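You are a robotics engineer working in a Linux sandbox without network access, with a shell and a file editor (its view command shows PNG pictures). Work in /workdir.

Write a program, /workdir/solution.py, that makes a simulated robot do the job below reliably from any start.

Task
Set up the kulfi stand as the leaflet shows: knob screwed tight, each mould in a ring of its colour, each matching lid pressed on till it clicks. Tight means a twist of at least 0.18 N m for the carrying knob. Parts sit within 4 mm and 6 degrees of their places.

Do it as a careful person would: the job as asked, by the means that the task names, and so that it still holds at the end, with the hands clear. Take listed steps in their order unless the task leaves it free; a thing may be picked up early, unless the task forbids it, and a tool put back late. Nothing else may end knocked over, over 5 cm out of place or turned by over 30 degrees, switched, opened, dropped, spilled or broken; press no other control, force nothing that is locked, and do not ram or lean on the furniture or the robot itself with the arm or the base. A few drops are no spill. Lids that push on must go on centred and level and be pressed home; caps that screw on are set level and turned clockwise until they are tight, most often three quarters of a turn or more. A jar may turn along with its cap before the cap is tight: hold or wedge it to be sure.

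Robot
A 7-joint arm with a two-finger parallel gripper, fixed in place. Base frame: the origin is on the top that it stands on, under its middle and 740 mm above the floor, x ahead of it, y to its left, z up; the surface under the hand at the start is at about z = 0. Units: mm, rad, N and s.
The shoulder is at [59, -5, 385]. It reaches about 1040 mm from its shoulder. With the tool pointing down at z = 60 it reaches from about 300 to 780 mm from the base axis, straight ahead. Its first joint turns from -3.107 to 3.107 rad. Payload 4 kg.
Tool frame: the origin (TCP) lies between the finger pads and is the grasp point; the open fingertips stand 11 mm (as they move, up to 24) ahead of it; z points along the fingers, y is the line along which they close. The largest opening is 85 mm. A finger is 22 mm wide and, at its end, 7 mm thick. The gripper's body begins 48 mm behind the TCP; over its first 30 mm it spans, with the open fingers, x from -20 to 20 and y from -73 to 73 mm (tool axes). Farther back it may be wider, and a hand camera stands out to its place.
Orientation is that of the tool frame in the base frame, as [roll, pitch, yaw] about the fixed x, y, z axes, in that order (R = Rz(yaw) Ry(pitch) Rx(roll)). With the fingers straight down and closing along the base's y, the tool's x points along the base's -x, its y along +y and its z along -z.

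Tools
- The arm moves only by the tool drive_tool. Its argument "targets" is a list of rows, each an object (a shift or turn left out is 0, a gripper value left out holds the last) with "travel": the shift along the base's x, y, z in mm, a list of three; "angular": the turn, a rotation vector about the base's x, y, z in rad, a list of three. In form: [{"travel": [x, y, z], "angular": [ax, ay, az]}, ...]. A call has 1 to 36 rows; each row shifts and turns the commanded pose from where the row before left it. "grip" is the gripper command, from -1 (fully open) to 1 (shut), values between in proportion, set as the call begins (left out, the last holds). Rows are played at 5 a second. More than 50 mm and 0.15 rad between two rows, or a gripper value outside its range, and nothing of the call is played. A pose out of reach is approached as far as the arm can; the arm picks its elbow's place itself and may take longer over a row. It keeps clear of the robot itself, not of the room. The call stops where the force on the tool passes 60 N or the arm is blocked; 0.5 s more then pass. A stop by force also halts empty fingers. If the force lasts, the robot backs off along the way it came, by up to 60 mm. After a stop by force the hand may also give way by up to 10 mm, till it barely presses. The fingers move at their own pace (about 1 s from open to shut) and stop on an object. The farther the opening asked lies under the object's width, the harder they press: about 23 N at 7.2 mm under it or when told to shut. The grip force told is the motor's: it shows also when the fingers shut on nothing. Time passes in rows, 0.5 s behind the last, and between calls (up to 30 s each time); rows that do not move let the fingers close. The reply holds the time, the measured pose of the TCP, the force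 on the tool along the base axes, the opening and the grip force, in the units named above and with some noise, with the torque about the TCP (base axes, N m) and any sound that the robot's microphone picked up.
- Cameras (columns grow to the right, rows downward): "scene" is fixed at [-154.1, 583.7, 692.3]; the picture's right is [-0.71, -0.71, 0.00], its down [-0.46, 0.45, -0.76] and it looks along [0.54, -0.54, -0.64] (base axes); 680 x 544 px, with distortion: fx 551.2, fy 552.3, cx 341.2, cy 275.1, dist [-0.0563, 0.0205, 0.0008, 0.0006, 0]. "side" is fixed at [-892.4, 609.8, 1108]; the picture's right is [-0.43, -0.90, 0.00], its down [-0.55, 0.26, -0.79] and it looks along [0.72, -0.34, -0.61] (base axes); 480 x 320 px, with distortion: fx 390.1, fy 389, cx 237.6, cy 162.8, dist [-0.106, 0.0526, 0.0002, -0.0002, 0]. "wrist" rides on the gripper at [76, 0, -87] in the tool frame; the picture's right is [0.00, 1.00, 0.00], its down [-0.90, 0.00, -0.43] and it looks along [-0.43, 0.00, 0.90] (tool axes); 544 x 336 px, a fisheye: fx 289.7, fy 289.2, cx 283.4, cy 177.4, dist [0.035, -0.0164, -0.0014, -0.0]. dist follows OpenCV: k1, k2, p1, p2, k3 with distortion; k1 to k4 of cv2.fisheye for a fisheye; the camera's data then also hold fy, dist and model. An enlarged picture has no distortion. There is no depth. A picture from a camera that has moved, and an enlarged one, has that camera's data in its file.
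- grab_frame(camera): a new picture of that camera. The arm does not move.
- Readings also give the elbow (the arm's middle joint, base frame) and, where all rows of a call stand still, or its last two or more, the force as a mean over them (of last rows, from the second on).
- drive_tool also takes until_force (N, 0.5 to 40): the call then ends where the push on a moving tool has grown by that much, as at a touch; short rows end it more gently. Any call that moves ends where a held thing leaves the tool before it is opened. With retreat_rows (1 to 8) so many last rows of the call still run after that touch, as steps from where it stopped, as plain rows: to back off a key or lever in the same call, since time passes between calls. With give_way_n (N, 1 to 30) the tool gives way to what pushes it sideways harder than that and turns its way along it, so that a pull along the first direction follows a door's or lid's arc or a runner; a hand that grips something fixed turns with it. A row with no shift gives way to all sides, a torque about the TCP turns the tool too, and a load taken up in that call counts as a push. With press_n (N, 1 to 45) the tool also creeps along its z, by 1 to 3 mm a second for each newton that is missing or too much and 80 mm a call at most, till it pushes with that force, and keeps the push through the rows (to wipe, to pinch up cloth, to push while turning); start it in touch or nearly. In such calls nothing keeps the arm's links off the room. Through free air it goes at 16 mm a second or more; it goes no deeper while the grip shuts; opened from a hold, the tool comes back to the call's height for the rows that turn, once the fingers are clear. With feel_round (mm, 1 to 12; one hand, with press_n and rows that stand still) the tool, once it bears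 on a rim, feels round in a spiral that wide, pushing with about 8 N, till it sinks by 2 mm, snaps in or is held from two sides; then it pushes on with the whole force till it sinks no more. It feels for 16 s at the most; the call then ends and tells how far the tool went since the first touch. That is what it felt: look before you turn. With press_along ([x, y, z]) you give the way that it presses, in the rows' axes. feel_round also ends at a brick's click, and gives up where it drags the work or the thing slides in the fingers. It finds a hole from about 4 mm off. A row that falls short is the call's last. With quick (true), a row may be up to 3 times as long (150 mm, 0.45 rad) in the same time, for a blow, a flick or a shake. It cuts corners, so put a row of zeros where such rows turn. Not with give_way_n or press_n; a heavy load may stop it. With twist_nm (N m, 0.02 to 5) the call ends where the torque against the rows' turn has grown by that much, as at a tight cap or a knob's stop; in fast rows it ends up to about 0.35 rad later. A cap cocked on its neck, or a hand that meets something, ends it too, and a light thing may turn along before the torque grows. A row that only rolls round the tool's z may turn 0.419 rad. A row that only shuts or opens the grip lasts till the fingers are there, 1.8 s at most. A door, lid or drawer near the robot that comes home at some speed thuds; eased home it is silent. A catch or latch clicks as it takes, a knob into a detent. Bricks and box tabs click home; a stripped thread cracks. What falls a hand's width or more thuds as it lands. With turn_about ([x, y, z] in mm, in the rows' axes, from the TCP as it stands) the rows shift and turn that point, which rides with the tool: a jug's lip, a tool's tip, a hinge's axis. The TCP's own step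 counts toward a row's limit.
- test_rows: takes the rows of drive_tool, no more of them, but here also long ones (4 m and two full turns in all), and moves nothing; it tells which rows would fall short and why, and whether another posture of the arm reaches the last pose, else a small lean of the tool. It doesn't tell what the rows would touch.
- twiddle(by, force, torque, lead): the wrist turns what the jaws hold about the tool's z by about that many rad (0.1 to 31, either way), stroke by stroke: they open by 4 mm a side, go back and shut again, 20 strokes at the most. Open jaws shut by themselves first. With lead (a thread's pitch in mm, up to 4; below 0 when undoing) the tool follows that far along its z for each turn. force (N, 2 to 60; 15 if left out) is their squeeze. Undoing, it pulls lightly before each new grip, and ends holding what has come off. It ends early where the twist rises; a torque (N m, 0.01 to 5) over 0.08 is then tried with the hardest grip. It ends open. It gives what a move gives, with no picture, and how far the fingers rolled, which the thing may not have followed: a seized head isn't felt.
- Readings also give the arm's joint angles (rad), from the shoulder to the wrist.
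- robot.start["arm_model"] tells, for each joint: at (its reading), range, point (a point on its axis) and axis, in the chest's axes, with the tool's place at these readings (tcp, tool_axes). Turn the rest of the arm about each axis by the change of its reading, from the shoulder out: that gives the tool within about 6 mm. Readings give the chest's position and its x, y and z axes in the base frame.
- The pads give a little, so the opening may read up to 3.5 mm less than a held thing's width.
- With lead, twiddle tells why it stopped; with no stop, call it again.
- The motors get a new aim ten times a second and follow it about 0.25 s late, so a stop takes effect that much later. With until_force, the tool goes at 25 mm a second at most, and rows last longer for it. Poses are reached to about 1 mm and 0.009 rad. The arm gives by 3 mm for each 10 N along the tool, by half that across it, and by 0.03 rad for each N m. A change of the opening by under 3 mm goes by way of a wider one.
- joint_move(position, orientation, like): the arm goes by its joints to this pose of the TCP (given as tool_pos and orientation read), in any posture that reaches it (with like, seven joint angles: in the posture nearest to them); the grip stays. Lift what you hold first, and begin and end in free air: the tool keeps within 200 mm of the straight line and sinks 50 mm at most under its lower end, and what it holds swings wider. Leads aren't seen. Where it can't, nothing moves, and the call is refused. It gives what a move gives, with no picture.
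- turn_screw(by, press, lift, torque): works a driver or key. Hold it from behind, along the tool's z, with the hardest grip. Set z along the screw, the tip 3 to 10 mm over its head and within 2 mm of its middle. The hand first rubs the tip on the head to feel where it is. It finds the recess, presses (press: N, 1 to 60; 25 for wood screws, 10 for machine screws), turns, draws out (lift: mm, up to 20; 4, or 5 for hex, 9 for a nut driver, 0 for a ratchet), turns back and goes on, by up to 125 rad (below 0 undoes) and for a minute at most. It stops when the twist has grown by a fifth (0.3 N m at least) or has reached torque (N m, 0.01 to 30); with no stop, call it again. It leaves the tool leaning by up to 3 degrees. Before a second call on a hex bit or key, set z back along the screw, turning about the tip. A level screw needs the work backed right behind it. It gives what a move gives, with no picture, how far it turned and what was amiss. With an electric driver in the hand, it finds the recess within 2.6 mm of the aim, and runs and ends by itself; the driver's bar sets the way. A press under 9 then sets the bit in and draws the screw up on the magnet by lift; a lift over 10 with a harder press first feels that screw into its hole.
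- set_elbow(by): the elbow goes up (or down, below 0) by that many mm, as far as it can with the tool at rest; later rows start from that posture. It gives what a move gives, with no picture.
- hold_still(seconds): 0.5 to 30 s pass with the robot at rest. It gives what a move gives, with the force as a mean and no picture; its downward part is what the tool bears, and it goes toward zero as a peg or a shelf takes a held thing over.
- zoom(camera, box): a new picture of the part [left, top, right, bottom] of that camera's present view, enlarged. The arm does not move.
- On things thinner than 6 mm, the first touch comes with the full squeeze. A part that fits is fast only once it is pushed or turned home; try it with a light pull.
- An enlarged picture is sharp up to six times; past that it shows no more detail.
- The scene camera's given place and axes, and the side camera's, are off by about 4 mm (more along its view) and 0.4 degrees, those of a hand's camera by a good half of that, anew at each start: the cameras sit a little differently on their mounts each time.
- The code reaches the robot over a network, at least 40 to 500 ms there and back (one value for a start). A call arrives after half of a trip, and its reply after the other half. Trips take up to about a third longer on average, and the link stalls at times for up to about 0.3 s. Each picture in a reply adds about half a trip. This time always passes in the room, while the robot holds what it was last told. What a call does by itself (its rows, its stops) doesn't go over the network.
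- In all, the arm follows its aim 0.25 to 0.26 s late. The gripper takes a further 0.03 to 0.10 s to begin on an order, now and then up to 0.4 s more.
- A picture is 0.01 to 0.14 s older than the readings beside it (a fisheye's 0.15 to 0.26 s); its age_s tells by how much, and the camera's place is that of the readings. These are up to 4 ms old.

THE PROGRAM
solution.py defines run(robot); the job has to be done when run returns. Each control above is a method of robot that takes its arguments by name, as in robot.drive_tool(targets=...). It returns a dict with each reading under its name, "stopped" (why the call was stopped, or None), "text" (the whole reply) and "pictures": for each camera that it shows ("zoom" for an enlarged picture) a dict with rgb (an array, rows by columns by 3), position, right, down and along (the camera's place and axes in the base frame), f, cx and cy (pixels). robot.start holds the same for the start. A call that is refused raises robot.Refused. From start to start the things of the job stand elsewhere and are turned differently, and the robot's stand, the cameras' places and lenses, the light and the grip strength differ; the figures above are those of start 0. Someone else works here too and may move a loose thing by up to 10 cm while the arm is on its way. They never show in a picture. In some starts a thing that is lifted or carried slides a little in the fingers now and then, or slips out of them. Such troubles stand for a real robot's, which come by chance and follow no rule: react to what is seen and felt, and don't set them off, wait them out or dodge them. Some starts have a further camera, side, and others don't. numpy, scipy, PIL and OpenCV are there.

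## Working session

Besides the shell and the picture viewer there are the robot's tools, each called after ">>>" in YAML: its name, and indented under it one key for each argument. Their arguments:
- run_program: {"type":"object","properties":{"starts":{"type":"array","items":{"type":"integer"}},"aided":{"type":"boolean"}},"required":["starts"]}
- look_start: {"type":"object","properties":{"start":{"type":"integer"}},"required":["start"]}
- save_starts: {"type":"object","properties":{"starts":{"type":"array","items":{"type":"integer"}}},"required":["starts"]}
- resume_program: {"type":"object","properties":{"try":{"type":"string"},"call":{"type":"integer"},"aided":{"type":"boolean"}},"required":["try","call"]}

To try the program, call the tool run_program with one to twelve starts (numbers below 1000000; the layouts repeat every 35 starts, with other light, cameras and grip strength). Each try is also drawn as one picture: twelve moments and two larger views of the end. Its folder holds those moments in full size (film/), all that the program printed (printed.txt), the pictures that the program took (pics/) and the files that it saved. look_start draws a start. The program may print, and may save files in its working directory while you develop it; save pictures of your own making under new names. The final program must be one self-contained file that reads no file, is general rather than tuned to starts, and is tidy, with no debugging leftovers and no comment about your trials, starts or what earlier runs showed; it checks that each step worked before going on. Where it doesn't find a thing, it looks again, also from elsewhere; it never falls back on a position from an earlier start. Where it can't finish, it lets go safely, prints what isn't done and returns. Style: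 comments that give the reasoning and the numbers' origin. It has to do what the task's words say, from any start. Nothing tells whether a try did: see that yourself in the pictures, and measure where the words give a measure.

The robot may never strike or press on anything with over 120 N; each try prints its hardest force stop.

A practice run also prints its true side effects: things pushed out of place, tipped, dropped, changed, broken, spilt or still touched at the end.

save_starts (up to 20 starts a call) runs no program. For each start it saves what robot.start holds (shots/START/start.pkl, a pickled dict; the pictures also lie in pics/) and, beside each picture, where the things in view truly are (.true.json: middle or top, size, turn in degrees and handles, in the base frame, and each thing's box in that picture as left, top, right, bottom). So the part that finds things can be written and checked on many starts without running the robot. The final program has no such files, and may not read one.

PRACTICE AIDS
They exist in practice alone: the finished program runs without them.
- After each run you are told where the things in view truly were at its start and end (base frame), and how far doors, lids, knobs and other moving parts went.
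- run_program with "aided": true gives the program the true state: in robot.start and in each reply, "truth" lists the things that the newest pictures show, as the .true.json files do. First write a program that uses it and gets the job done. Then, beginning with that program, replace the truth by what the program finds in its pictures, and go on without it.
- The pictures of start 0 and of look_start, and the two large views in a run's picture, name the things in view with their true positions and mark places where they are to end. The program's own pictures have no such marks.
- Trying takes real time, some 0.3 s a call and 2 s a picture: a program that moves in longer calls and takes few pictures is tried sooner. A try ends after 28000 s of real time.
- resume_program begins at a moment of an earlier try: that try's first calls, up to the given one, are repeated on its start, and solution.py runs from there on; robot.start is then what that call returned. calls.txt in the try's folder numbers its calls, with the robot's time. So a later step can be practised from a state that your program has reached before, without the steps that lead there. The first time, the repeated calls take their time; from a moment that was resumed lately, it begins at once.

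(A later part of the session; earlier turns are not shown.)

```bash
cd /workdir && cp tmp/final_v11.py solution.py && cat src/p00_head.py src/p10_arm.py src/p20_things.py
```

```text
"""Sets up the kulfi stand: spacer, ring rack, knob, six moulds, six lids, in the leaflet's order.

Everything is found with the hand's camera, by pulling edge models of the parts onto the pictures.
Each part is looked at just before it is gripped, again in the hand just before it is put in,
and once more when it has been let go. A part that was moved or has fallen is searched for, stood
upright and taken again. Units: mm, rad, N; base frame unless said otherwise.
"""
from contextlib import suppress
from dataclasses import dataclass, field, replace
from itertools import islice, product

import cv2
import numpy as np
from scipy.spatial.transform import Rotation

UP = np.array([0.0, 0.0, 1.0])
SIXTH = np.pi / 3


class Trouble(Exception):
    """A step did not work."""


def rot(vector):
    """The matrix of a rotation vector."""
    return cv2.Rodrigues(np.asarray(vector, float))[0]


def norm(vectors):
    return np.linalg.norm(vectors, axis=-1)


def unit(vectors):
    return vectors / (norm(vectors)[..., None] + 1e-12)


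def level(bearing):
    """Level unit vectors with these bearings."""
    return np.stack([np.cos(bearing), np.sin(bearing), np.zeros_like(bearing, float)], -1)


def bearing(vectors):
    return np.arctan2(vectors[..., 1], vectors[..., 0])


def wrap(angle, period=2 * np.pi):
    return (angle + period / 2) % period - period / 2


def block(*ranges):
    """27 points that span a box."""
    return np.stack(np.meshgrid(*(np.linspace(low, high, 3) for low, high in ranges)), -1).reshape(-1, 3)


def best_of(options):
    """Of tuples that begin with a score, the one with the highest."""
    return max(options, key=lambda option: option[0])


def shifted(pose, by):
    """The pose or point, moved by this vector."""
    return pose + np.pad(by, (0, np.shape(pose)[-1] - 3))


def raised(pose, by):
    """The pose or point, `by` mm higher."""
    return shifted(pose, by * UP)


# ---------------------------------------------------------------- the arm
# A pose is [x, y, z, heading, tilt, bank]: the TCP, the bearing of the hand's camera from it, the
# turn about the fingers' closing line (above 0 the camera rises), and the slope of that line.

SHOULDER = np.array([60.0, 0.0, 385.0])            # on the first joint's axis
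UPPER_ARM, FOREARM, WRIST = 421.0, 314.5, 309.5    # between the joints of the arm's model
CAMERA = np.array([76.0, 0.0, -87.0])              # in the tool frame, with right, down and along
CAMERA_AXES = np.array([[0, 1, 0], [-0.903, 0, -0.43], [-0.43, 0, 0.903]])
OPEN = 85.0
SWEEP = np.array([1, 1, 1, 110, 250, 250])         # how far a change of pose moves the hand's far ends


def poses_at(points, heading, tilt=0.0, bank=0.0):
    return np.stack(np.broadcast_arrays(*np.moveaxis(points, -1, 0), heading, tilt, bank), -1).astype(float)


def tool_axes(poses):
    """The tool's x, y and z, as rows."""
    out, tilt, bank = level(poses[..., 3]), poses[..., 4, None], poses[..., 5, None]
    up = UP * np.cos(bank) + np.cross(out, UP) * np.sin(bank)
    return np.stack([out * np.cos(tilt) + up * np.sin(tilt), np.cross(out, up),
                     out * np.sin(tilt) - up * np.cos(tilt)], -2)


def backed(poses, by):
    """The poses, drawn back along the tool."""
    return np.concatenate([poses[..., :3] - by * tool_axes(poses)[..., 2, :], poses[..., 3:]], -1)


def fingertip(opening):
    """How far the fingertips stand ahead of the TCP: they swing on links of 57.5 mm."""
    return np.sqrt(57.5 ** 2 - (opening / 2 - 5.5) ** 2) - 33


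def finger(opening):
    """Sections through a finger from tip to palm, each as its four corners in the tool frame.
    The tip is 22 by 7 mm; the rest was measured in pictures of the hand."""
    tip, y = fingertip(opening), opening / 2
    sections = [(tip, y, y + 7, 11), (tip - 6, y, y + 13, 11), (tip - 30, y, y + 18, 11),
                (tip - 42, y, y + 32, 20), (-65, 0, 62 + 0.16 * opening, 20), (-90, 0, 60, 20)]
    return np.array([[(-x, inner, z), (-x, outer, z), (x, outer, z), (x, inner, z)]
                     for z, inner, outer, x in sections])


def posture(poses):
    """The arm with its elbow up: elbow, wrist, and how far (rad) its joints are from their ends."""
    axes = tool_axes(poses)
    wrist = poses[..., :3] - WRIST * axes[..., 2, :]
    span, way = norm(wrist - SHOULDER), unit(wrist - SHOULDER)
    side = unit(np.cross(UP, way))
    bend = np.arccos(np.clip((span ** 2 - UPPER_ARM ** 2 - FOREARM ** 2) / (2 * UPPER_ARM * FOREARM), -1, 1))
    rise = np.arctan2(FOREARM * np.sin(bend), UPPER_ARM + FOREARM * np.cos(bend))[..., None]
    elbow = SHOULDER + UPPER_ARM * (way * np.cos(rise) + np.cross(way, side) * np.sin(rise))
    spin = poses[..., 3] - bearing(wrist - SHOULDER)
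    # The elbow ends at 2.53 and is slow when nearly straight; the last joint ends at 3.05, but
    # drifts by some tenths as the elbow swings.
    return elbow, wrist, np.min([4 * (2.52 - bend), bend - 0.4, 2.75 - np.abs(spin)], axis=0)


class Arm:
    """Moves begin at the measured pose, so a call that ends early cannot mislead the next."""

    def __init__(self, robot):
        self.robot, self.state = robot, robot.start
        self.asked = OPEN    # the opening last asked for
        self.sounds = ""

    @property
    def tcp(self):
        return np.array(self.state["tool_pos"], float)

    @property
    def axes(self):
        return Rotation.from_euler("xyz", self.state["orientation"]).as_matrix().T

    @property
    def pose(self):
        """The heading is not wrapped: the wrist's joints tell how far round it is."""
        _, y, z = self.axes
        heading = np.arctan2(y[0], -y[1])
        near = bearing(self.tcp - SHOULDER) + sum(self.state["joint angles"][4::2])
        tilt = np.arctan2(z @ level(heading), z @ np.cross(level(heading), y))
        return poses_at(self.tcp, near + wrap(heading - near), tilt, -np.arcsin(y[2]))

    def drive(self, rows, **options):
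        """Plays rows of [shift, turn]. Returns why it stopped, or None."""
        self.state = self.robot.drive_tool(
            targets=[{"travel": row[:3], "angular": row[3:]} for row in np.array(rows, float).tolist()],
            **options)
        self.sounds += str(self.state.get("heard", ""))
        for key in self.state:
            if key.startswith("out of reach") or "leant on" in key:
                raise Trouble(key)
        return self.state["stopped"]

    def rows(self, path):
        """Rows along straight legs; a leg begins and ends at half pace to keep its corners."""
        poses = [self.pose]
        for goal in path:
            start = poses[-1]
            change = goal - start
            count = max(norm(change[:3]) / 46, norm(change[3:]) / 0.135)    # a row: 50 mm, 0.15 rad
            pace = np.ones(1) if count < 0.5 else np.r_[0.5, np.ones(int(np.ceil(count - 1))), 0.5]
            poses += list(start + change * (np.cumsum(pace) / pace.sum())[:, None])
        poses = np.array(poses)
        axes = tool_axes(poses)
        turns = Rotation.from_matrix(axes[1:].transpose(0, 2, 1) @ axes[:-1]).as_rotvec()
        return np.hstack([np.diff(poses[:, :3], axis=0), turns])

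    def follow(self, path, **options):
        """Goes through free air; any stop is trouble. It ends with two still rows, since a picture
        is up to 0.26 s older than the camera's place that comes with it."""
        rows = np.vstack([self.rows(path), np.zeros((2, 6))])
        for part in np.array_split(rows, -(-len(rows) // 36)):
            if self.drive(part, **options):
                raise Trouble(self.state["stopped"])

    def shift(self, by, step=25, **options):
        count = max(1, int(np.ceil(norm(by) / step)))
        return self.drive([np.r_[by / count, 0, 0, 0]] * count, **options)

    def roll(self, by):
        """Turns the upright tool about its own axis, for which a row may be 0.419 rad."""
        count = int(abs(by) / 0.35) + 1
        if self.drive([np.r_[0, 0, 0, -self.axes[2] * by / count]] * count):
            raise Trouble(self.state["stopped"])

    def settle(self, pose, point=np.zeros(3), within=0.5):
        """Takes out the 1 to 3 mm that the joints' friction leaves, at a point in the tool frame."""
        goal = pose[:3] + point @ tool_axes(pose)
        for _ in range(5):
            error = goal - self.tcp - point @ self.axes
            if norm(error * [1, 1, 0.4]) < within:
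                return
            if self.shift(0.7 * error):
                raise Trouble(self.state["stopped"])

    def grip(self, opening):
        self.asked = opening
        self.drive([np.zeros(6)], grip=float(np.clip(1 - 2 * opening / OPEN, -1, 1)))

    def raise_elbow(self):
        """The elbow swings aside as the hand turns; the checks for reach and room assume it up."""
        if self.state["elbow"][2] < posture(self.pose)[0][2] - 60 or abs(self.state["joint angles"][2]) > 1.1:
            self.state = self.robot.set_elbow(by=300)

    @property
    def twisted(self):
        """Whether the shoulder or the wrist has flipped over, which leaves little room to turn."""
        joints = self.state["joint angles"]
        return abs(joints[2]) > 1.1 or (abs(joints[4]) > 1.6 and joints[5] < -0.2)

# ---------------------------------------------------------------- the kit
# Sizes were measured in close pictures. A thing's own frame has its origin in the middle of its
# underside and z along its axis.

def circle(z, radius, middle=0.0):
    """Edge points about 3 mm apart, each with its tangent."""
    out = level(np.linspace(0, 2 * np.pi, int(np.clip(2 * radius, 24, 120)), endpoint=False))
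    return np.stack([middle + radius * out + z * UP, np.cross(UP, out)], 1)


def line(start, end):
    """Edge points about 4 mm apart, each with its tangent."""
    points = np.linspace(start, end, int(norm(end - start) / 4) + 2)[1:-1]
    return np.stack([points, 0 * points + unit(end - start)], 1)


RINGS = 62 * level(SIXTH * np.arange(6))    # the rack's rings, and the stand's seats under them
SEAT_TOP = 11


def rings(z, *radii):
    return [circle(z, radius, middle) for middle in RINGS for radius in radii]


COLOURS = ("pink", "yellow", "green")


@dataclass(frozen=True, eq=False, repr=False)
class Kind:
    """A kind of part: its shape, and how it is gripped and put on the stand."""
    name: str
    count: int
    outline: tuple        # (z, radius) up the round body
    face: list            # the level edges that show from above, all at one height
    edges: list           # further edges, which have others close beside them
    radius: float         # of the room that it takes
    colours: tuple = ("",)
    grip_z: float = 0     # the height at which the pads hold it,
    width: float = 0      # its width there,
    depth: float = 0      # and how far the fingertips reach beyond
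    seat: float = 0       # the height of its underside when it is put on the stand,
    entry: float = 0      # and where it can first touch on the way there
    release: float = 8    # how much wider the fingers open to let it go

    @property
    def height(self):
        return self.outline[-1][0]

    @property
    def lying(self):
        """How far its axis leans when it lies on its foot's edge and its widest part."""
        z, radius = max(self.outline, key=lambda point: point[1])
        return np.pi / 2 - np.arctan2(radius - self.outline[0][1], z)


STAND = Kind("stand", 1, ((7, 6.5), (72, 6.5), (74, 4), (87, 3.5)),
             [circle(7, 85.1)], rings(SEAT_TOP, 15.85) + [circle(87, 3.1)], 85)
SPACER = Kind("spacer", 1, ((0, 12), (36, 12)), [circle(36, 11.85), circle(36, 8.2)], [circle(0, 11.5)], 12,
              ("white",), grip_z=28, width=24, depth=10, seat=7, entry=87)
RACK = Kind("rack", 1, ((6, 13), (30, 13)), rings(6, 24.85, 18.8), [circle(30, 12.95)], 87,
            grip_z=20, width=26, depth=9, seat=43, entry=87)
KNOB = Kind("knob", 1, ((0, 11), (14, 11), (22, 8), (34, 8), (41, 15), (53, 15), (57, 12)),
            [circle(53, 14.95)], [circle(57, 11.55), circle(41, 15), circle(0, 10.8)], 15,
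            ("black",), grip_z=47, width=30, depth=10, seat=80, entry=87)
MOULD = Kind("mould", 6, ((0, 13), (80, 20)), [circle(80, 18.7), circle(80, 19.9)], [circle(0, 13)], 20,
             COLOURS, grip_z=77, width=40, depth=15, seat=7, entry=49)
LID = Kind("lid", 6, ((0, 23), (12, 23), (13, 22)), [circle(12.7, 22.35)], [circle(0, 22.9), circle(0, 20.4)], 23,
           COLOURS, grip_z=7, width=46, depth=4.3, seat=77, entry=87, release=5)    # lids are only 16 mm apart
PARTS = (SPACER, RACK, KNOB, MOULD, LID)    # in the leaflet's order


# The robot's own base plate (a box: middle, half sizes) and its foot, column and mast (posts:
# middle of the lower end, radius, height), as measured in the pictures.
PLATE = np.array([10, 41, 84.5]), np.array([110, 176, 17])
POSTS = ((0, 0, 0), 135, 68), ((60, 0, 100), 60, 350), ((-40, 160, 100), 40, 800)


def signed_distance(beyond):
    """From a body, given how far a point is beyond each of its pairs of faces; below 0 inside."""
    return norm(np.maximum(beyond, 0)) + np.minimum(beyond.max(-1), 0)


def cylinder_distance(points, radius, height):
    return signed_distance(np.stack([norm(points[..., :2]) - radius,
                                     np.abs(points[..., 2] - height / 2) - height / 2], -1))


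def robot_distance(points):
    return np.min([signed_distance(np.abs(points - PLATE[0]) - PLATE[1]),
                   *(cylinder_distance(points - foot, radius, height) for foot, radius, height in POSTS)], 0)


@dataclass(eq=False)
class Thing:
    """A part, or the stand, in its place."""
    kind: Kind
    at: np.ndarray
    axes: np.ndarray = field(default_factory=lambda: np.eye(3))    # its x, y and z, as rows
    colour: str = ""

    def __str__(self):
        return f"{self.colour} {self.kind.name}".strip()

    def world(self, points):
        return self.at + points @ self.axes

    def own(self, points):
        return (points - self.at) @ self.axes.T

    @property
    def middle(self):
        return self.world(UP * self.kind.height / 2)

    @property
    def turn(self):
        return bearing(self.axes[0])

    @property
    def lowest(self):
        z, radius = np.transpose(self.kind.outline)
        return self.at[2] + np.min(z * self.axes[2, 2] - radius * norm(self.axes[2, :2]))

    @property
    def standing(self):
        """Whether it is upright on the table."""
        return self.axes[2, 2] > 0.99 and abs(self.at[2]) < 3.5

    def leaning(self, lean, toward, middle):
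        """A copy with its middle there and its top leaning toward this bearing."""
        axes = rot(lean * level(toward + np.pi / 2)).T
        return replace(self, at=middle - axes[2] * self.kind.height / 2, axes=axes)

    def moved(self, shift, turn=(0, 0, 0), about=None):
        """A copy, turned (by default about its origin) and shifted."""
        about, matrix = self.at if about is None else about, rot(turn).T
        return replace(self, at=about + shift + (self.at - about) @ matrix, axes=self.axes @ matrix)

    def edges(self, eye, fine=True):
        """Edge points and tangents in its own frame: the circles, and the flanks as seen from `eye`."""
        eye, found = self.own(eye), self.kind.face + (self.kind.edges if fine or self.axes[2, 2] < 0.9 else [])
        for (z0, r0), (z1, r1) in zip(self.kind.outline, self.kind.outline[1:]):
            # A line of sight grazes a cone where its normal is square to that line.
            cosine = (r0 + (r1 - r0) * (eye[2] - z0) / (z1 - z0)) / (norm(eye[:2]) + 1e-6)
            if z1 - z0 > 10 and abs(cosine) < 0.95:
                for side in (-1, 1):
                    out = level(bearing(eye) + side * np.arccos(cosine))
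                    found = found + [line(r0 * out + z0 * UP, r1 * out + z1 * UP)]
        return np.concatenate(found).transpose(1, 0, 2)

    def hides(self, points, eye):
        """Which points lie behind its body, taken a little smaller so as not to hide its own edges."""
        z, radius = np.transpose(self.kind.outline)
        points, half = self.own(points), UP * self.kind.height / 2
        sight = unit(self.own(eye) - points)
        along = ((half - points) * sight).sum(1)[:, None] + np.linspace(-1, 1, 24) * np.hypot(half[2], radius.max())
        probes = points[:, None] + sight[:, None] * along[..., None]
        room = np.interp(probes[..., 2], np.clip(z, z[0] + 1, z[-1] - 1), radius - 0.7, 0, 0)
        return ((norm(probes[..., :2]) < room) & (along > 0)).any(1)

    def distance(self, points):
        """From its surface; a stand or a rack counts as a disc round its body."""
        points, kind = self.own(points), self.kind
        body = cylinder_distance(points, np.interp(points[..., 2], *np.transpose(kind.outline)), kind.height)
        return np.minimum(body, cylinder_distance(points, kind.radius, 8)) if kind in (STAND, RACK) else body

    def corners(self):
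        return self.world(np.concatenate([circle(*point)[::3, 0] for point in self.kind.outline]))
```

```bash
cd /workdir && cat src/p30_view.py
```

```text
# ---------------------------------------------------------------- pictures

EDGE = 0.008    # the least slope, in log colour per pixel, that stands out from the wood's grain
MOUNT_ERROR = (3, 3, 4, 0.005, 0.005, 0.005)    # how far the hand's camera may sit off its given place


class View:
    """A picture with its camera model. `mount` corrects the camera's given place: a shift and a
    turn, both in the camera's own axes. `hand` is (TCP, tool axes, opening) for the hand's camera."""

    def __init__(self, picture, mount=np.zeros(6), hand=None):
        self.given = (np.array(picture["position"], float),
                      np.array([picture[k] for k in ("right", "down", "along")], float))
        self.f = np.array([picture["f"], picture.get("fy", picture["f"])])
        self.c = np.array([picture["cx"], picture["cy"]])
        self.model, self.dist, self.hand = picture.get("model"), picture.get("dist"), hand
        self.remount(mount)
        # Logarithms make an edge as strong in shade as in light; the offset tames dark grain.
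        # Brightness counts half, since shadows and grain change little else.
        image = cv2.GaussianBlur(np.log(picture["rgb"].astype(np.float32) + 14), (0, 0), 0.6)
        self.image = image - image.mean(-1, keepdims=True) / 2
        self.size = np.array(image.shape[1::-1])
        self.table = np.ones(image.shape[:2], np.uint8)    # where the table is in sight
        if hand:
            for side in (1, -1):
                sections = hand[0] + finger(hand[2]) * [1.1, side, 1] @ hand[1]
                for pair in zip(sections[:-1], sections[1:]):
                    self.blank(np.concatenate(pair))
        self.table = cv2.erode(self.table, np.ones((7, 7), np.uint8), borderValue=0)
        self.clear = self.table.copy()                     # where the fingers hide nothing
        self.blank(PLATE[0] + PLATE[1] * block(*[(-1, 1)] * 3))
        for foot, radius, height in POSTS:
            self.blank(np.concatenate([circle(z, radius, foot)[::8, 0] for z in (0, height)]))

    def blank(self, corners):
        """Marks the convex body with these corners as hiding the table."""
        points = np.linspace(corners[:, None], corners[None], 12).reshape(-1, 3)
        points = points[(points - self.eye) @ self.axes[2] > 10]
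        if len(points):
            cv2.fillConvexPoly(self.table, cv2.convexHull(self.project(points).astype(np.int32)), 0)

    def remount(self, mount):
        position, axes = self.given
        self.eye = position + mount[:3] @ axes
        self.axes = rot(mount[3:]).T @ axes

    def project(self, points):
        """The pixels of these points."""
        x, y, z = np.moveaxis((points - self.eye) @ self.axes.T, -1, 0)
        if self.model == "fisheye":
            r = np.hypot(x, y) + 1e-9
            angle = np.minimum(np.arctan2(r, z), 1.5)
            gain = angle * np.polyval([*self.dist[::-1], 1], angle ** 2) / r
        else:
            gain = 1 / np.maximum(z, 1e-3)    # an enlarged picture has no distortion
        return np.clip(np.stack([x * gain, y * gain], -1) * self.f + self.c, -1e4, 1e4)

    def sample(self, pixels, image=None):
        grid = pixels.astype(np.float32)
        out = cv2.remap(self.image if image is None else image, grid if grid.ndim == 3 else grid[None],
                        None, cv2.INTER_LINEAR)
        return out if grid.ndim == 3 else out[0]

    def sees(self, points, things=()):
        """Which points are in the picture, and behind neither the fingers nor these things.
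        What hides the table is taken to hide only low points."""
        pixels = self.project(points)
        seen = np.where(points[:, 2] < 50, self.sample(pixels, self.table), self.sample(pixels, self.clear)) > 0
        for thing in things:
            aside = norm(np.cross(unit(points - self.eye), thing.middle - self.eye))
            near = seen & (aside < 50)
            if near.any():
                seen[near] = ~thing.hides(points[near], self.eye)
        return seen

    def count(self, thing, others=()):
        """How many of a thing's edge points are in sight."""
        return self.sees(thing.world(thing.edges(self.eye)[0]), [thing, *others]).sum()

    def match(self, points, tangents, sided, reach):
        """Looks for an edge up to `reach` mm across each model point; where `sided`, for one that is
        brighter on its right. Returns the pixels found, the normals, the edges' slopes and the pixels per mm."""
        pixels = self.project(points)
        along = unit(self.project(points + 0.2 * tangents) - pixels)
        normal = np.stack([-along[:, 1], along[:, 0]], -1)
        scale = self.f[0] / norm(points - self.eye)
        span = np.maximum(reach * scale, 1.5)
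        n = int(np.clip(np.ceil(span.max() * 1.5), 4, 40))
        steps = np.linspace(-1, 1, 2 * n + 1)
        line = pixels[:, None] + normal[:, None] * (span[:, None] * steps)[..., None]
        # Colour difference across the edge, averaged over three places along it.
        slope = sum(self.sample(line + (0.75 * normal + s * along)[:, None])
                    - self.sample(line + (s * along - 0.75 * normal)[:, None]) for s in (-1.2, 0, 1.2))
        slope = np.sqrt((slope ** 2).mean(-1)) / 4.5 * ~(sided[:, None] & (slope.sum(-1) < 0))
        peak = np.zeros_like(slope)
        peak[:, 1:-1] = (slope[:, 1:-1] >= slope[:, :-2]) & (slope[:, 1:-1] > slope[:, 2:])
        # The square root and the bell let a near, weaker edge win over a far, stronger one.
        best = np.clip((peak * np.sqrt(slope) * np.exp(-steps ** 2)).argmax(1), 1, 2 * n - 1)
        row = np.arange(len(points))
        a, b, c = (slope[row, best + k] for k in (-1, 0, 1))
        between = np.clip((a - c) / np.minimum(2 * (a - 2 * b + c), -1e-9), -0.5, 0.5)
        found = pixels + normal * (span * (best + between - n) / n)[:, None]
        return found, normal, b * peak[row, best], scale


def fit(views, build, prior, reaches, others=(), remount=False):
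    """Pulls the edges of the things `build(values)` onto the pictures' edges, from values of 0.

    `prior` is how large each value is expected to be, `reaches` how far (mm) to look for edges,
    from coarse to fine; `others` may hide edges. With `remount` the last six values are the camera's mount.
    Returns the values and the share of the edge points in sight that lie on an edge."""
    prior = np.array(prior, float)
    values, share = np.zeros(len(prior)), 0.0

    def misfits(values, matches):
        things, out = build(values), []
        for view, points, keep, found, normal, scale in matches:
            if remount:
                view.remount(values[-6:])
            points = np.concatenate([thing.world(own) for thing, own in zip(things, points)])[keep]
            out.append(((view.project(points) - found) * normal).sum(1) / scale)
        return np.concatenate(out)

    rounds = [reach for reach in reaches for _ in range(4)]
    while rounds:
        reach = rounds.pop(0)
        things, matches, slopes = build(values), [], []
        for view in views:
            if remount:
                view.remount(values[-6:])
            own, tangents = zip(*(thing.edges(view.eye, fine=reach < 2.5) for thing in things))
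            points = np.concatenate([thing.world(p) for thing, p in zip(things, own)])
            tangents = np.concatenate([t @ thing.axes for thing, t in zip(things, tangents)])
            # A seat has three edges within 3 mm; the one modelled lies between its dark wall and its bright top.
            sided = np.concatenate([(thing.kind is STAND) & (p[:, 2] == SEAT_TOP) for thing, p in zip(things, own)])
            keep = view.sees(points, [*things, *others])
            if keep.sum() >= 12:
                found, normal, slope, scale = view.match(points[keep], tangents[keep], sided[keep], reach)
                matches.append((view, own, keep, found, normal, scale))
                slopes.append(slope)
        if not matches:
            return values, 0.0
        slope = np.concatenate(slopes)
        # An edge is placed to about half a pixel, and the models hold to about a quarter mm.
        noise = np.hypot(0.5 / np.concatenate([match[-1] for match in matches]), 0.25)
        misfit = misfits(values, matches)
        jacobian = np.stack([(misfits(values + 1e-3 * step, matches) - misfit) / 1e-3
                             for step in np.diag(prior)], 1)
        move = np.zeros(len(values))
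        for _ in range(4):
            left = (misfit + jacobian @ move) / np.hypot(noise, 0.3 * reach)
            weight = np.clip(slope / EDGE - 0.5, 0, 1) / (1 + left ** 2) ** 2
            weighted = jacobian.T * (weight / noise ** 2 / 4)    # neighbours share their errors
            move = -np.linalg.solve(weighted @ jacobian + np.eye(len(values)),
                                    weighted @ misfit + values / prior)
        values = values + move * prior
        if np.abs(jacobian @ move).mean() < 0.04 * reach:    # settled: on to the next reach
            rounds = [r for r in rounds if r < reach]
        share = np.mean((slope > EDGE) & (np.abs(misfit + jacobian @ move) < 1.5 * noise))
    return values, share


def fit_standing(views, thing, reaches, others=()):
    """Fits where a thing stands and how it is turned."""
    def build(v):
        return [thing.moved([v[0], v[1], 0], v[2] * UP)]
    values, share = fit(views, build, [2 * reaches[0], 2 * reaches[0], 0.1], reaches, others)
    return build(values)[0], share


def fit_free(views, thing, reaches, others=()):
    """Fits a thing that may lie anyhow."""
    def build(v):
        return [thing.moved(v[:3], v[3:], thing.middle)]
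    values, share = fit(views, build, [reaches[0]] * 3 + [0.25] * 3, reaches, others)
    return build(values)[0], share


def fit_held(view, thing):
    """Fits a thing in the fingers. It may have slid, swung or spun there, but mostly has not."""
    pivot, axes = thing.world(UP * thing.kind.grip_z), view.hand[1]

    def attempt(slid=0, swung=0, spun=0, aside=0, reaches=(6, 3, 1.5, 1, 0.7), play=0.08):
        def build(v):
            return [thing.moved(v[:3] - slid * UP + aside * axes[0], (v[3:] + [0, swung, spun]) @ axes, pivot)]
        # One picture shows distance poorly, so the height is held to the value tried.
        prior = [reaches[0] / 1.5] * 2 + [0.15 + 0.7 * (slid != 0), 0.015, play, 0.08]
        values, share = fit([view], build, prior, reaches)
        (found,) = build(values)
        # A mould seen along its axis can hide its own foot; edges hidden by a move count as missed.
        merit = share * min(1, view.count(found) / max(view.count(thing), 1))
        return merit - 0.07 * (slid != 0) - 0.1 * abs(swung) - 0.005 * reaches[0] - play, found, share

    unmoved = [attempt(reaches=(3, 1.5, 1, 0.7), play=play) for play in (0.012, 0.08)]
    guesses = product((0, 3, 6, 9, 13, -4, -8), (0, -0.15, 0.15, -0.35, 0.35))
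    best = best_of(unmoved + [attempt(*guess) for guess in guesses])
    # The rack's rings have to be hit to within their width, which may take many more guesses.
    for guess in np.random.default_rng(0).uniform([-6, -0.45, -0.3, -11], [15, 0.45, 0.3, 11], (800, 4)):
        if thing.kind is RACK and best[2] < 0.65:
            best = best_of([best, attempt(*guess)])
    return best[1:]
```

```bash
cd /workdir && cat src/p40_find.py
```

```text
# ---------------------------------------------------------------- finding things

class Plan:
    """The pictures, thrown onto level planes over a rectangle of the table. What lies in a plane
    keeps its true shape there and falls on the same spot from every picture."""

    def __init__(self, views, low, high, step):
        self.views, self.low, self.step = views, np.array(low, float), step
        x, y = np.meshgrid(*(np.arange(a, b, step) for a, b in zip(low, high)))
        self.points = np.stack([x, y, 0 * x], -1)
        self.known_edges = {}

    def layers(self, z):
        """For each picture, its colours in the plane and how much they count."""
        points = raised(self.points, z)
        for view in self.views:
            pixels = view.project(points)
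            seen = cv2.erode(view.sample(pixels, view.table), np.ones((3, 3), np.uint8))
            yield view.sample(pixels), seen * ((view.eye[2] - z) / norm(points - view.eye)) ** 3

    def edges(self, z, faint=0.02):
        """Edge directions as complex numbers (doubled angle, length up to 1), and where they are known.
        A slope of 0.02 per mm is above the grain and below the weakest edge of a part."""
        total, weights = 0, 1e-3
        for image, weight in self.layers(z):
            dx, dy = (cv2.Sobel(image, -1, *order) / (8 * self.step) for order in ((1, 0), (0, 1)))
            total += weight * ((dx + 1j * dy) ** 2).sum(-1) / ((dx ** 2 + dy ** 2).sum(-1) + faint ** 2)
            weights += weight
        return total / weights, weights > 0.02

    def peaks(self, score, least, apart):
        size = int(2 * apart / self.step) + 1
        found = np.argwhere((score > least) & (score == cv2.dilate(score, np.ones((size, size), np.uint8))))
        return sorted(map(tuple, found), key=lambda cell: -score[cell])

    def correlate(self, image, points, weights=1.0):
        """For each cell, the weighted mean of the image at these offsets from it."""
        half = int(np.abs(points[:, :2]).max() / self.step) + 2
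        kernel = np.zeros((2 * half + 1,) * 2)
        np.add.at(kernel, tuple((np.round(points[:, 1::-1] / self.step).astype(int) + half).T), weights)
        return cv2.filter2D(image.astype(float), -1, kernel / len(points))

    def match(self, points, tangents):
        """For each cell, how well these level edges are matched when shifted there."""
        z = round(points[:, 2].mean())
        if z not in self.known_edges:
            self.known_edges[z] = self.edges(z)
        (edges, known), normals = self.known_edges[z], -np.exp(2j * bearing(tangents))
        return (sum(self.correlate(part(edges), points, part(normals)) for part in (np.real, np.imag))
                / np.maximum(self.correlate(known, points), 0.7))

    def candidates(self, kind, z=0):
        """Where the face of this kind is matched when it stands at height z, best first."""
        points, tangents = np.concatenate(kind.face).transpose(1, 0, 2)
        turns = [rot(turn * UP).T for turn in (np.arange(0, SIXTH, 0.08) if kind is RACK else [0])]
        scores = [self.match(raised(points @ axes, z), tangents @ axes) for axes in turns]
        score, best = np.max(scores, 0), np.argmax(scores, 0)
        return [(score[cell], Thing(kind, raised(self.points[cell], z), turns[best[cell]]))
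                for cell in self.peaks(score, 0.25, min(kind.radius, 30))]

    def stain(self, colour, heights):
        """For the planes at these heights, the share of the pictures with this colour there,
        less what is usual round about. One picture alone counts for half."""
        stains = []
        for view, (image, weight) in zip(self.views, self.layers(0)):
            wood = np.median(image[weight >= 0.2 * weight.max()], 0)
            stains.append((colour_name(*tone(view.image - wood)) == colour) * view.table.astype(np.float32))

        def layer(z):
            pixels = [view.project(raised(self.points, z)) for view in self.views]
            share = (sum(view.sample(p, stain) for view, p, stain in zip(self.views, pixels, stains))
                     / np.maximum(sum(view.sample(p, view.table) for view, p in zip(self.views, pixels)), 2))
            return share - 0.7 * cv2.GaussianBlur(share, (0, 0), 30 / self.step)
        return np.array([layer(z) for z in heights])

    def cells(self, points):
        return tuple(np.clip(np.round((points[..., k] - self.low[k]) / self.step).astype(int),
                             0, self.points.shape[1 - k] - 1) for k in (1, 0))

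    def paper(self, z):
        """From 0 to 1: how much bluer than the wood and the walls. Unseen spots get 0.3."""
        total, weights = 0.003, 0.01
        for image, weight in self.layers(z):
            blue = image[..., 2] - image[..., 0]
            if (weight > 0.05).any():
                total += weight * np.clip((blue - np.quantile(blue[weight > 0.05], 0.3)) / 0.3, 0, 1)
                weights += weight
        return total / weights


def tone(colours):
    """Brightness, red over green and blue over green, of colours as a View holds them."""
    red, green, blue = np.moveaxis(colours, -1, 0)
    return (red + green + blue) * 2 / 3, red - green, blue - green


def tint(views, thing, points, others):
    """The tone at these points of a thing, against the wood round it, which takes out the light
    and the camera's cast."""
    wood = thing.at * [1, 1, 0] + np.concatenate([circle(0, thing.kind.radius + d)[:, 0] for d in (20, 35)])
    found = []
    for view in views:
        own, round_it = view.sees(points, others), view.sees(wood, [thing, *others])
        if own.mean() > 0.3 and round_it.sum() > 10:
            found.append(np.median(view.sample(view.project(points[own])), 0)
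                         - np.median(view.sample(view.project(wood[round_it])), 0))
    return tone(np.median(found, 0) if found else np.zeros(3))


def colour_name(bright, red, blue):
    """By the hue. Against wood, pink lies at about 40 degrees, yellow at -80, green at -140, and
    black and white, which are only less brown, at 120."""
    hue = np.degrees(np.arctan2(blue, red))
    grey = (80 < hue) & (hue < 165)
    return np.select([np.hypot(red, blue) < np.where(grey, 0.08, 0.2), grey & (bright < -0.25), grey,
                      np.abs(hue - 45) <= 35, np.abs(hue + 78) <= 32, np.abs(hue) > 110],
                     ["", "black", "white", *COLOURS], "")


def recognise(views, thing, others):
    """Fits the thing to the nearest pictures. Returns it, and how well its edges and colour bear it out."""
    kind, top = thing.kind, thing.world(thing.kind.face[0][:, 0])
    views = sorted((view for view in views if view.sees(top, others).mean() > 0.5),
                   key=lambda view: norm(view.eye - thing.at))[:6 if kind is LID else 3]    # a lid may glare
    thing, share = fit_standing(views[:3], thing, (4, 2.5, 1.5, 1.2), others)
    if share < 0.3:
        return thing, 0
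    if kind is RACK:
        right = set(colour_name(*ring_tints(views, thing, others).T)) >= set(COLOURS)
    else:
        # The top's colour is read inside its rim; there a mould is dark, and a lid is not.
        patch = circle(kind.height, 10 if kind is SPACER else 0.55 * kind.radius)[:, 0]
        bright, *hue = tint(views, thing, thing.world(patch), others)
        thing.colour = str(colour_name(bright, *hue))
        right = thing.colour in kind.colours and (kind is not MOULD or bright < -0.4)
        log('     recognise', thing, thing.at, '%.2f' % share, np.r_[bright, hue], len(views))  # dev
    return thing, right * share * len(views)


def ring_tints(views, rack, others):
    return np.array([tint(views, rack, rack.world(circle(6, 22, middle)[:, 0]), others) for middle in RINGS])


def ring_colours(views, rack, others):
    """Opposite rings are alike. Of the three pairs, pink has the most red and blue, green the least red."""
    _, red, blue = ring_tints(views, rack, others).reshape(2, 3, 3).mean(0).T
    pink, green = np.argmax(red + blue), np.argmin(red)
    if pink == green or np.ptp(red) < 0.2:
        raise Trouble("the rings' colours are not to be made out")
    return ["pink" if k % 3 == pink else "green" if k % 3 == green else "yellow" for k in range(6)]


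def find_parts(plan, kinds, present):
    """The parts that stand upright in a plan, apart from the things `present`, each with how sure it is."""
    candidates = [(score + (kind is RACK), thing) for kind in kinds for score, thing in plan.candidates(kind)[:30]]
    found = {}
    for score, thing in sorted(candidates, key=lambda candidate: -candidate[0]):
        others, room = [*present, *found], 0.6 * min(thing.kind.radius, 25)
        if score > 0.42 and all(other.distance(thing.at + 4 * UP) > room for other in others):
            thing, support = recognise(plan.views, thing, others)
            if support:
                found[thing] = support
    return found


def lies(part, directions=12):
    """The ways in which a part can rest where it is: upright, on its side and, unless both ends
    are alike, on its head. The rack is too wide to turn over."""
    ways = [(part.kind.lying, 2 * np.pi * k / directions) for k in range(directions)]
    ways = [(0, 0), *ways] + [(np.pi, 0)] * (part.kind is not SPACER)
    ways = [part] if part.kind is RACK else [part.leaning(lean, toward, part.middle) for lean, toward in ways]
    return [way.moved((part.lowest - way.lowest) * UP) for way in ways]


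def can_lie(thing, others):
    """Whether it rests on the table or over the stand (the first of the others), in reach, and
    inside nothing that it does not fit on."""
    middle = thing.middle
    core = np.linspace(thing.corners(), middle, 4)[1:]    # without its edge, which may dip into a mould
    over_stand = norm((middle - others[0].at)[:2]) < 110

    def fits_on(other):
        return (over_stand and thing.axes[2, 2] > 0.97 and norm((middle - other.at)[:2]) < 6
                and (other.kind is MOULD if thing.kind is LID else thing.kind is not MOULD))

    return (-4 < thing.lowest < (135 if over_stand else 8)
            and all(other.kind is RACK or other.distance(core).min() > -3 or fits_on(other) for other in others)
            and 170 < norm((middle - SHOULDER)[:2]) < 1000 and abs(bearing(middle - SHOULDER)) < 2.1)


def best_guess(views, guesses, others):
    """Fits each guess. The best has the most edge points found, beyond the 0.4 that any guess gets.
    Returns it and the share found."""
    def ranked(things, reaches):
        fits = [fit_free(views, thing, reaches, others) for thing in things]
        return sorted((fitted for fitted in fits if can_lie(fitted[0], others)), key=lambda fitted: -worth(*fitted))

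    def worth(thing, share):
        return (share - 0.4) * sum(view.count(thing, others) for view in views)

    # Coarse steps reach far but mix up edges that lie close together, so every guess is also tried
    # with fine ones alone, and so is the best spot in the end.
    fits = ranked(guesses + [thing for thing, _ in ranked(guesses, (9, 5, 3))[:5]], (3, 1.5, 1))
    if not fits:
        return None, 0
    best = fits[0][0]
    # A lid on its head looks much like one that stands 2 mm lower, so each way to rest is first held to the table.
    ways = [fit_standing(views, way, (5, 3, 1.5), others)[0]
            for way in lies(best.moved(-best.lowest * (best.lowest < 8) * UP))]
    fits = ranked([best, best.moved(0, np.pi * best.axes[0], best.middle), *ways], (2, 1.5, 1)) or fits
    log('     guesses', *('%s %s %.2f %d |' % (t.middle.round(), t.axes[2].round(1), s, worth(t, s)) for t, s in fits[:4]))  # dev
    return fits[0]


def find_strayed(plan, part, others):
    """Guesses, best first, at a part that may rest on the table, or lie anyhow on the stand.
    Its outline as seen from above and its colour are tried in a stack of planes."""
    kind = part.kind
    if kind is RACK:
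        guesses = [guess for z in (0, 7, RACK.seat, 65, RACK.entry) for guess in plan.candidates(kind, z)[:8]]
        return [guess for _, guess in sorted(guesses, key=lambda guess: -guess[0])]
    for view, other in product(plan.views, others):
        if other.colour == part.colour:
            view.blank(other.corners())
    heights = np.arange(1, 150, 6)
    edges, stain = np.array([plan.edges(z)[0] for z in heights], np.complex64), plan.stain(part.colour, heights)
    body = np.concatenate([circle(z, 0.7 * np.interp(z, *np.transpose(kind.outline)))[k::6, 0]
                           for k, z in enumerate(np.linspace(2, kind.height - 2, 6))])

    def cells(points):
        return np.round(points / [plan.step, plan.step, 6]).astype(int) @ [1, stain.shape[2], stain[0].size]

    def best_spots(way, middles):
        """The best of these places for its middle, one for each 40 mm square."""
        points, tangents = way.edges(1e4 * UP)
        points, tangents = way.world(points), tangents @ way.axes
        keep = np.flatnonzero(~way.hides(points, 1e4 * UP) & (np.abs(tangents[:, 2]) < 0.6))[::2]
        middle = cells(middles - raised(plan.points[0, 0], heights[0]))[:, None]
        outline = edges.take(middle + cells(points[keep] - way.middle), mode="clip")
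        colour = stain.take(middle + cells(way.world(body) - way.middle), mode="clip")
        score = (outline @ -np.exp(-2j * bearing(tangents[keep]))).real / len(keep) + colour.mean(1)
        order = np.argsort(-score)
        order = order[np.unique(middles[order, :2] // 40 @ [1, 999], return_index=True)[1]]
        # Outline and colour each give up to 1; a part in plain sight has over 1.2.
        return [(score[k], way.moved(middles[k] - way.middle)) for k in order if score[k] > 0.7]

    # Only the places with most of its colour round them are tried.
    blurred = np.array([cv2.GaussianBlur(layer, (0, 0), 8 / plan.step) for layer in stain])
    guesses = []
    for way in lies(Thing(kind, np.zeros(3), colour=part.colour), 24):
        layer = blurred[int(way.middle[2] / 6)]
        guesses += best_spots(way, raised(plan.points[layer >= np.quantile(layer, 0.9)], way.middle[2]))
    near = norm(plan.points - others[0].at) < 105
    if near.any():
        middles = (plan.points[near] + heights[2:-3, None, None] * UP).reshape(-1, 3)
        middles = middles[np.argsort(-blurred[2:-3, near].ravel())[:30000]]
        middles = middles[np.min([other.distance(middles) for other in others if other.kind is not RACK], 0) > 0]
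        for k, upward in enumerate(np.linspace(1, -1, 200)):    # the golden angle spreads the axes evenly
            guesses += best_spots(part.leaning(np.arccos(upward), 2.4 * k, np.zeros(3)), middles)
    guesses.sort(key=lambda guess: -guess[0])
    return list(islice((guess for _, guess in guesses if can_lie(guess, others)), 400))


class Leaflet(Thing):
    """An A3 card that leans back by 30 degrees on two struts, over a flat base.
    Its x points back from the middle of the card's foot."""
    HALF, FOOT, HEIGHT, LEAN, BASE = 210, 5.5, 265, np.tan(np.radians(30)), 195
    CARD = np.array([(0, -HALF, FOOT), (0, HALF, FOOT), (150, HALF, HEIGHT), (150, -HALF, HEIGHT)])
    KIND = Kind("leaflet", 1, ((0, 0), (1, 0)), [line(a, b) for a, b in zip(CARD, np.roll(CARD, 1, 0))], [], 0)

    def corners(self):
        return self.world(np.concatenate([self.CARD, self.CARD[:2] + [self.BASE, 0, 0]]))

    def distance(self, points):
        back, across, z = np.moveaxis(self.own(points), -1, 0)
        front = ((z - self.FOOT) * self.LEAN - back) / np.hypot(1, self.LEAN)
        hollow = np.min([-front - 14, z - self.FOOT, np.abs(across) - 150], 0)    # behind it, outside the struts
        return np.max([front, back - self.BASE, np.abs(across) - self.HALF, z - self.HEIGHT, hollow], 0)

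    def print_seen(self, views):
        """How much detail on its face is alike from different sides, as only a flat print's is."""
        across, z = np.meshgrid(np.arange(-200, 200, 5), np.arange(10, 150, 5))
        details = []
        for view in views:
            pixels = view.project(self.world(np.stack([z * self.LEAN, across, z], -1)))
            sharp, blurred = (cv2.GaussianBlur(view.sample(pixels), (0, 0), sigma) for sigma in (1.5, 4))
            details.append((sharp - blurred) * cv2.erode(view.sample(pixels, view.table), np.ones((9, 9)))[..., None])
        return np.mean(np.sum(details, 0) ** 2 - np.sum(np.square(details), 0))


def find_leaflet(plan):
    """Every spot on the border of a papery patch is tried as the middle of its foot. The table's
    own edge can look like that too, so the print decides between the best spots."""
    heights = (0, 60, 120, 180)
    paper = [plan.paper(z) for z in heights]
    slope = np.stack(np.gradient(cv2.GaussianBlur(paper[0], (0, 0), 10 / plan.step))[::-1], -1)
    border = norm(slope) / plan.step > 0.008
    feet = plan.points[border]
    backs = bearing(slope[border])[:, None, None] + np.radians(np.arange(-9, 9.1, 1.5))[:, None]
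    inner, ends = np.linspace(-1, 1, 9) * (Leaflet.HALF - 8), np.array([-1, 1]) * (Leaflet.HALF + 8)

    def mean(layer, across, back):
        points = feet[:, None, None] + level(backs + np.pi / 2) * across[:, None] + level(backs) * back
        return layer[plan.cells(points)].mean(-1)

    score = mean(paper[0], inner, 5) - mean(paper[0], inner, -7)
    for z, layer in zip(heights, paper):
        score += (mean(layer, inner, z * Leaflet.LEAN + 5) - mean(layer, ends, z * Leaflet.LEAN + 5)) / 2
    found = []
    for _ in range(5):
        best = np.unravel_index(score.argmax(), score.shape)
        leaflet = Leaflet(Leaflet.KIND, feet[best[0]], rot(backs[best][0] * UP).T)
        found.append(fit_standing(plan.views, leaflet, (12, 6, 4))[0])
        log('   leaflet?', leaflet.at, '%.1f %.2f ->' % (np.degrees(leaflet.turn), score[best]), found[-1].at, '%.1f print %.4f' % (np.degrees(found[-1].turn), found[-1].print_seen(plan.views)))  # dev
        score[norm(feet - leaflet.at) < 120] = 0
    leaflet = max(found, key=lambda leaflet: leaflet.print_seen(plan.views))

    def attempt(shift):
        def build(v):
            return [leaflet.moved(shift + [v[0], v[1], 0], v[2] * UP)]
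        values, share = fit(plan.views, build, [8, 8, 0.03, *MOUNT_ERROR], (6, 4, 2.5), remount=True)
        return share, build(values)[0]

    # The frames of its print run close to its edges, so the last fit begins at several spots.
    return best_of(map(attempt, [0 * UP, *(7 * level(SIXTH * np.arange(6)))]))[1]


def find_walls(plan, leaflet, things):
    """Walls have the table's colour, but a dark band shows where they meet it. They run about
    square to the leaflet, beyond it and all the things. Returns rows of (normal, distance, height)."""
    total, weights, disc = 0, 1e-3, np.ones((int(40 / plan.step) | 1,) * 2, np.uint8)
    wooden = cv2.dilate(plan.paper(0), disc) < 0.5
    for image, weight in plan.layers(0):
        weight = weight * cv2.erode((weight > 0).astype(np.uint8), disc) * wooden
        # The band is a fifth darker than what is beside it; the grain is much fainter.
        total += weight * np.clip(cv2.morphologyEx(image.mean(-1), cv2.MORPH_BLACKHAT, disc) / 0.08, 0, 1)
        weights += weight
    points, dark = plan.points[weights > 0.02], (total / weights)[weights > 0.02]
    inside = np.array([*leaflet.corners(), *(thing.at for thing in things)])
    sizes = np.array([0] * 6 + [thing.kind.radius for thing in things])

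    def band(angle):
        """For the darkest line with this normal: how dark it is and how far, and how far the things reach."""
        normal, along = level(angle), level(angle + np.pi / 2)
        beside = np.abs(points @ along - inside.mean(0) @ along) < 550
        bins = np.maximum(points[beside] @ normal / plan.step, 0).astype(int)
        share = np.bincount(bins, dark[beside], 999) / (np.bincount(bins, None, 999) + 60 / plan.step)
        extent = (inside @ normal + sizes).max()
        share[:int(max(extent - 5, 400) / plan.step)] = 0    # the robot itself needs 400
        # By touch, a wall is 11 mm beyond where its band begins.
        return share.max(), np.argmax(share > 0.75 * share.max()) * plan.step + 11, extent

    sides = leaflet.turn + np.pi / 2 * np.arange(-1, 2)
    askew = max(np.radians(np.arange(-12, 12.1, 0.5)), key=lambda a: sum(band(side + a)[0] ** 4 for side in sides))
    walls = []
    for side in sides:
        normal, (darkness, far, extent) = level(side + askew), band(side + askew)
        if darkness > 0.35:
            walls.append((normal, far, np.inf))
        elif side == leaflet.turn:    # the leaflet hides most of a wall right behind it
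            walls.append((normal, extent + 10, np.inf))
        # Where the table goes on, other people's things are on it: a fence keeps the hand above them.
        walls.append((normal, extent + 90, Leaflet.HEIGHT + 15))
    return walls
```

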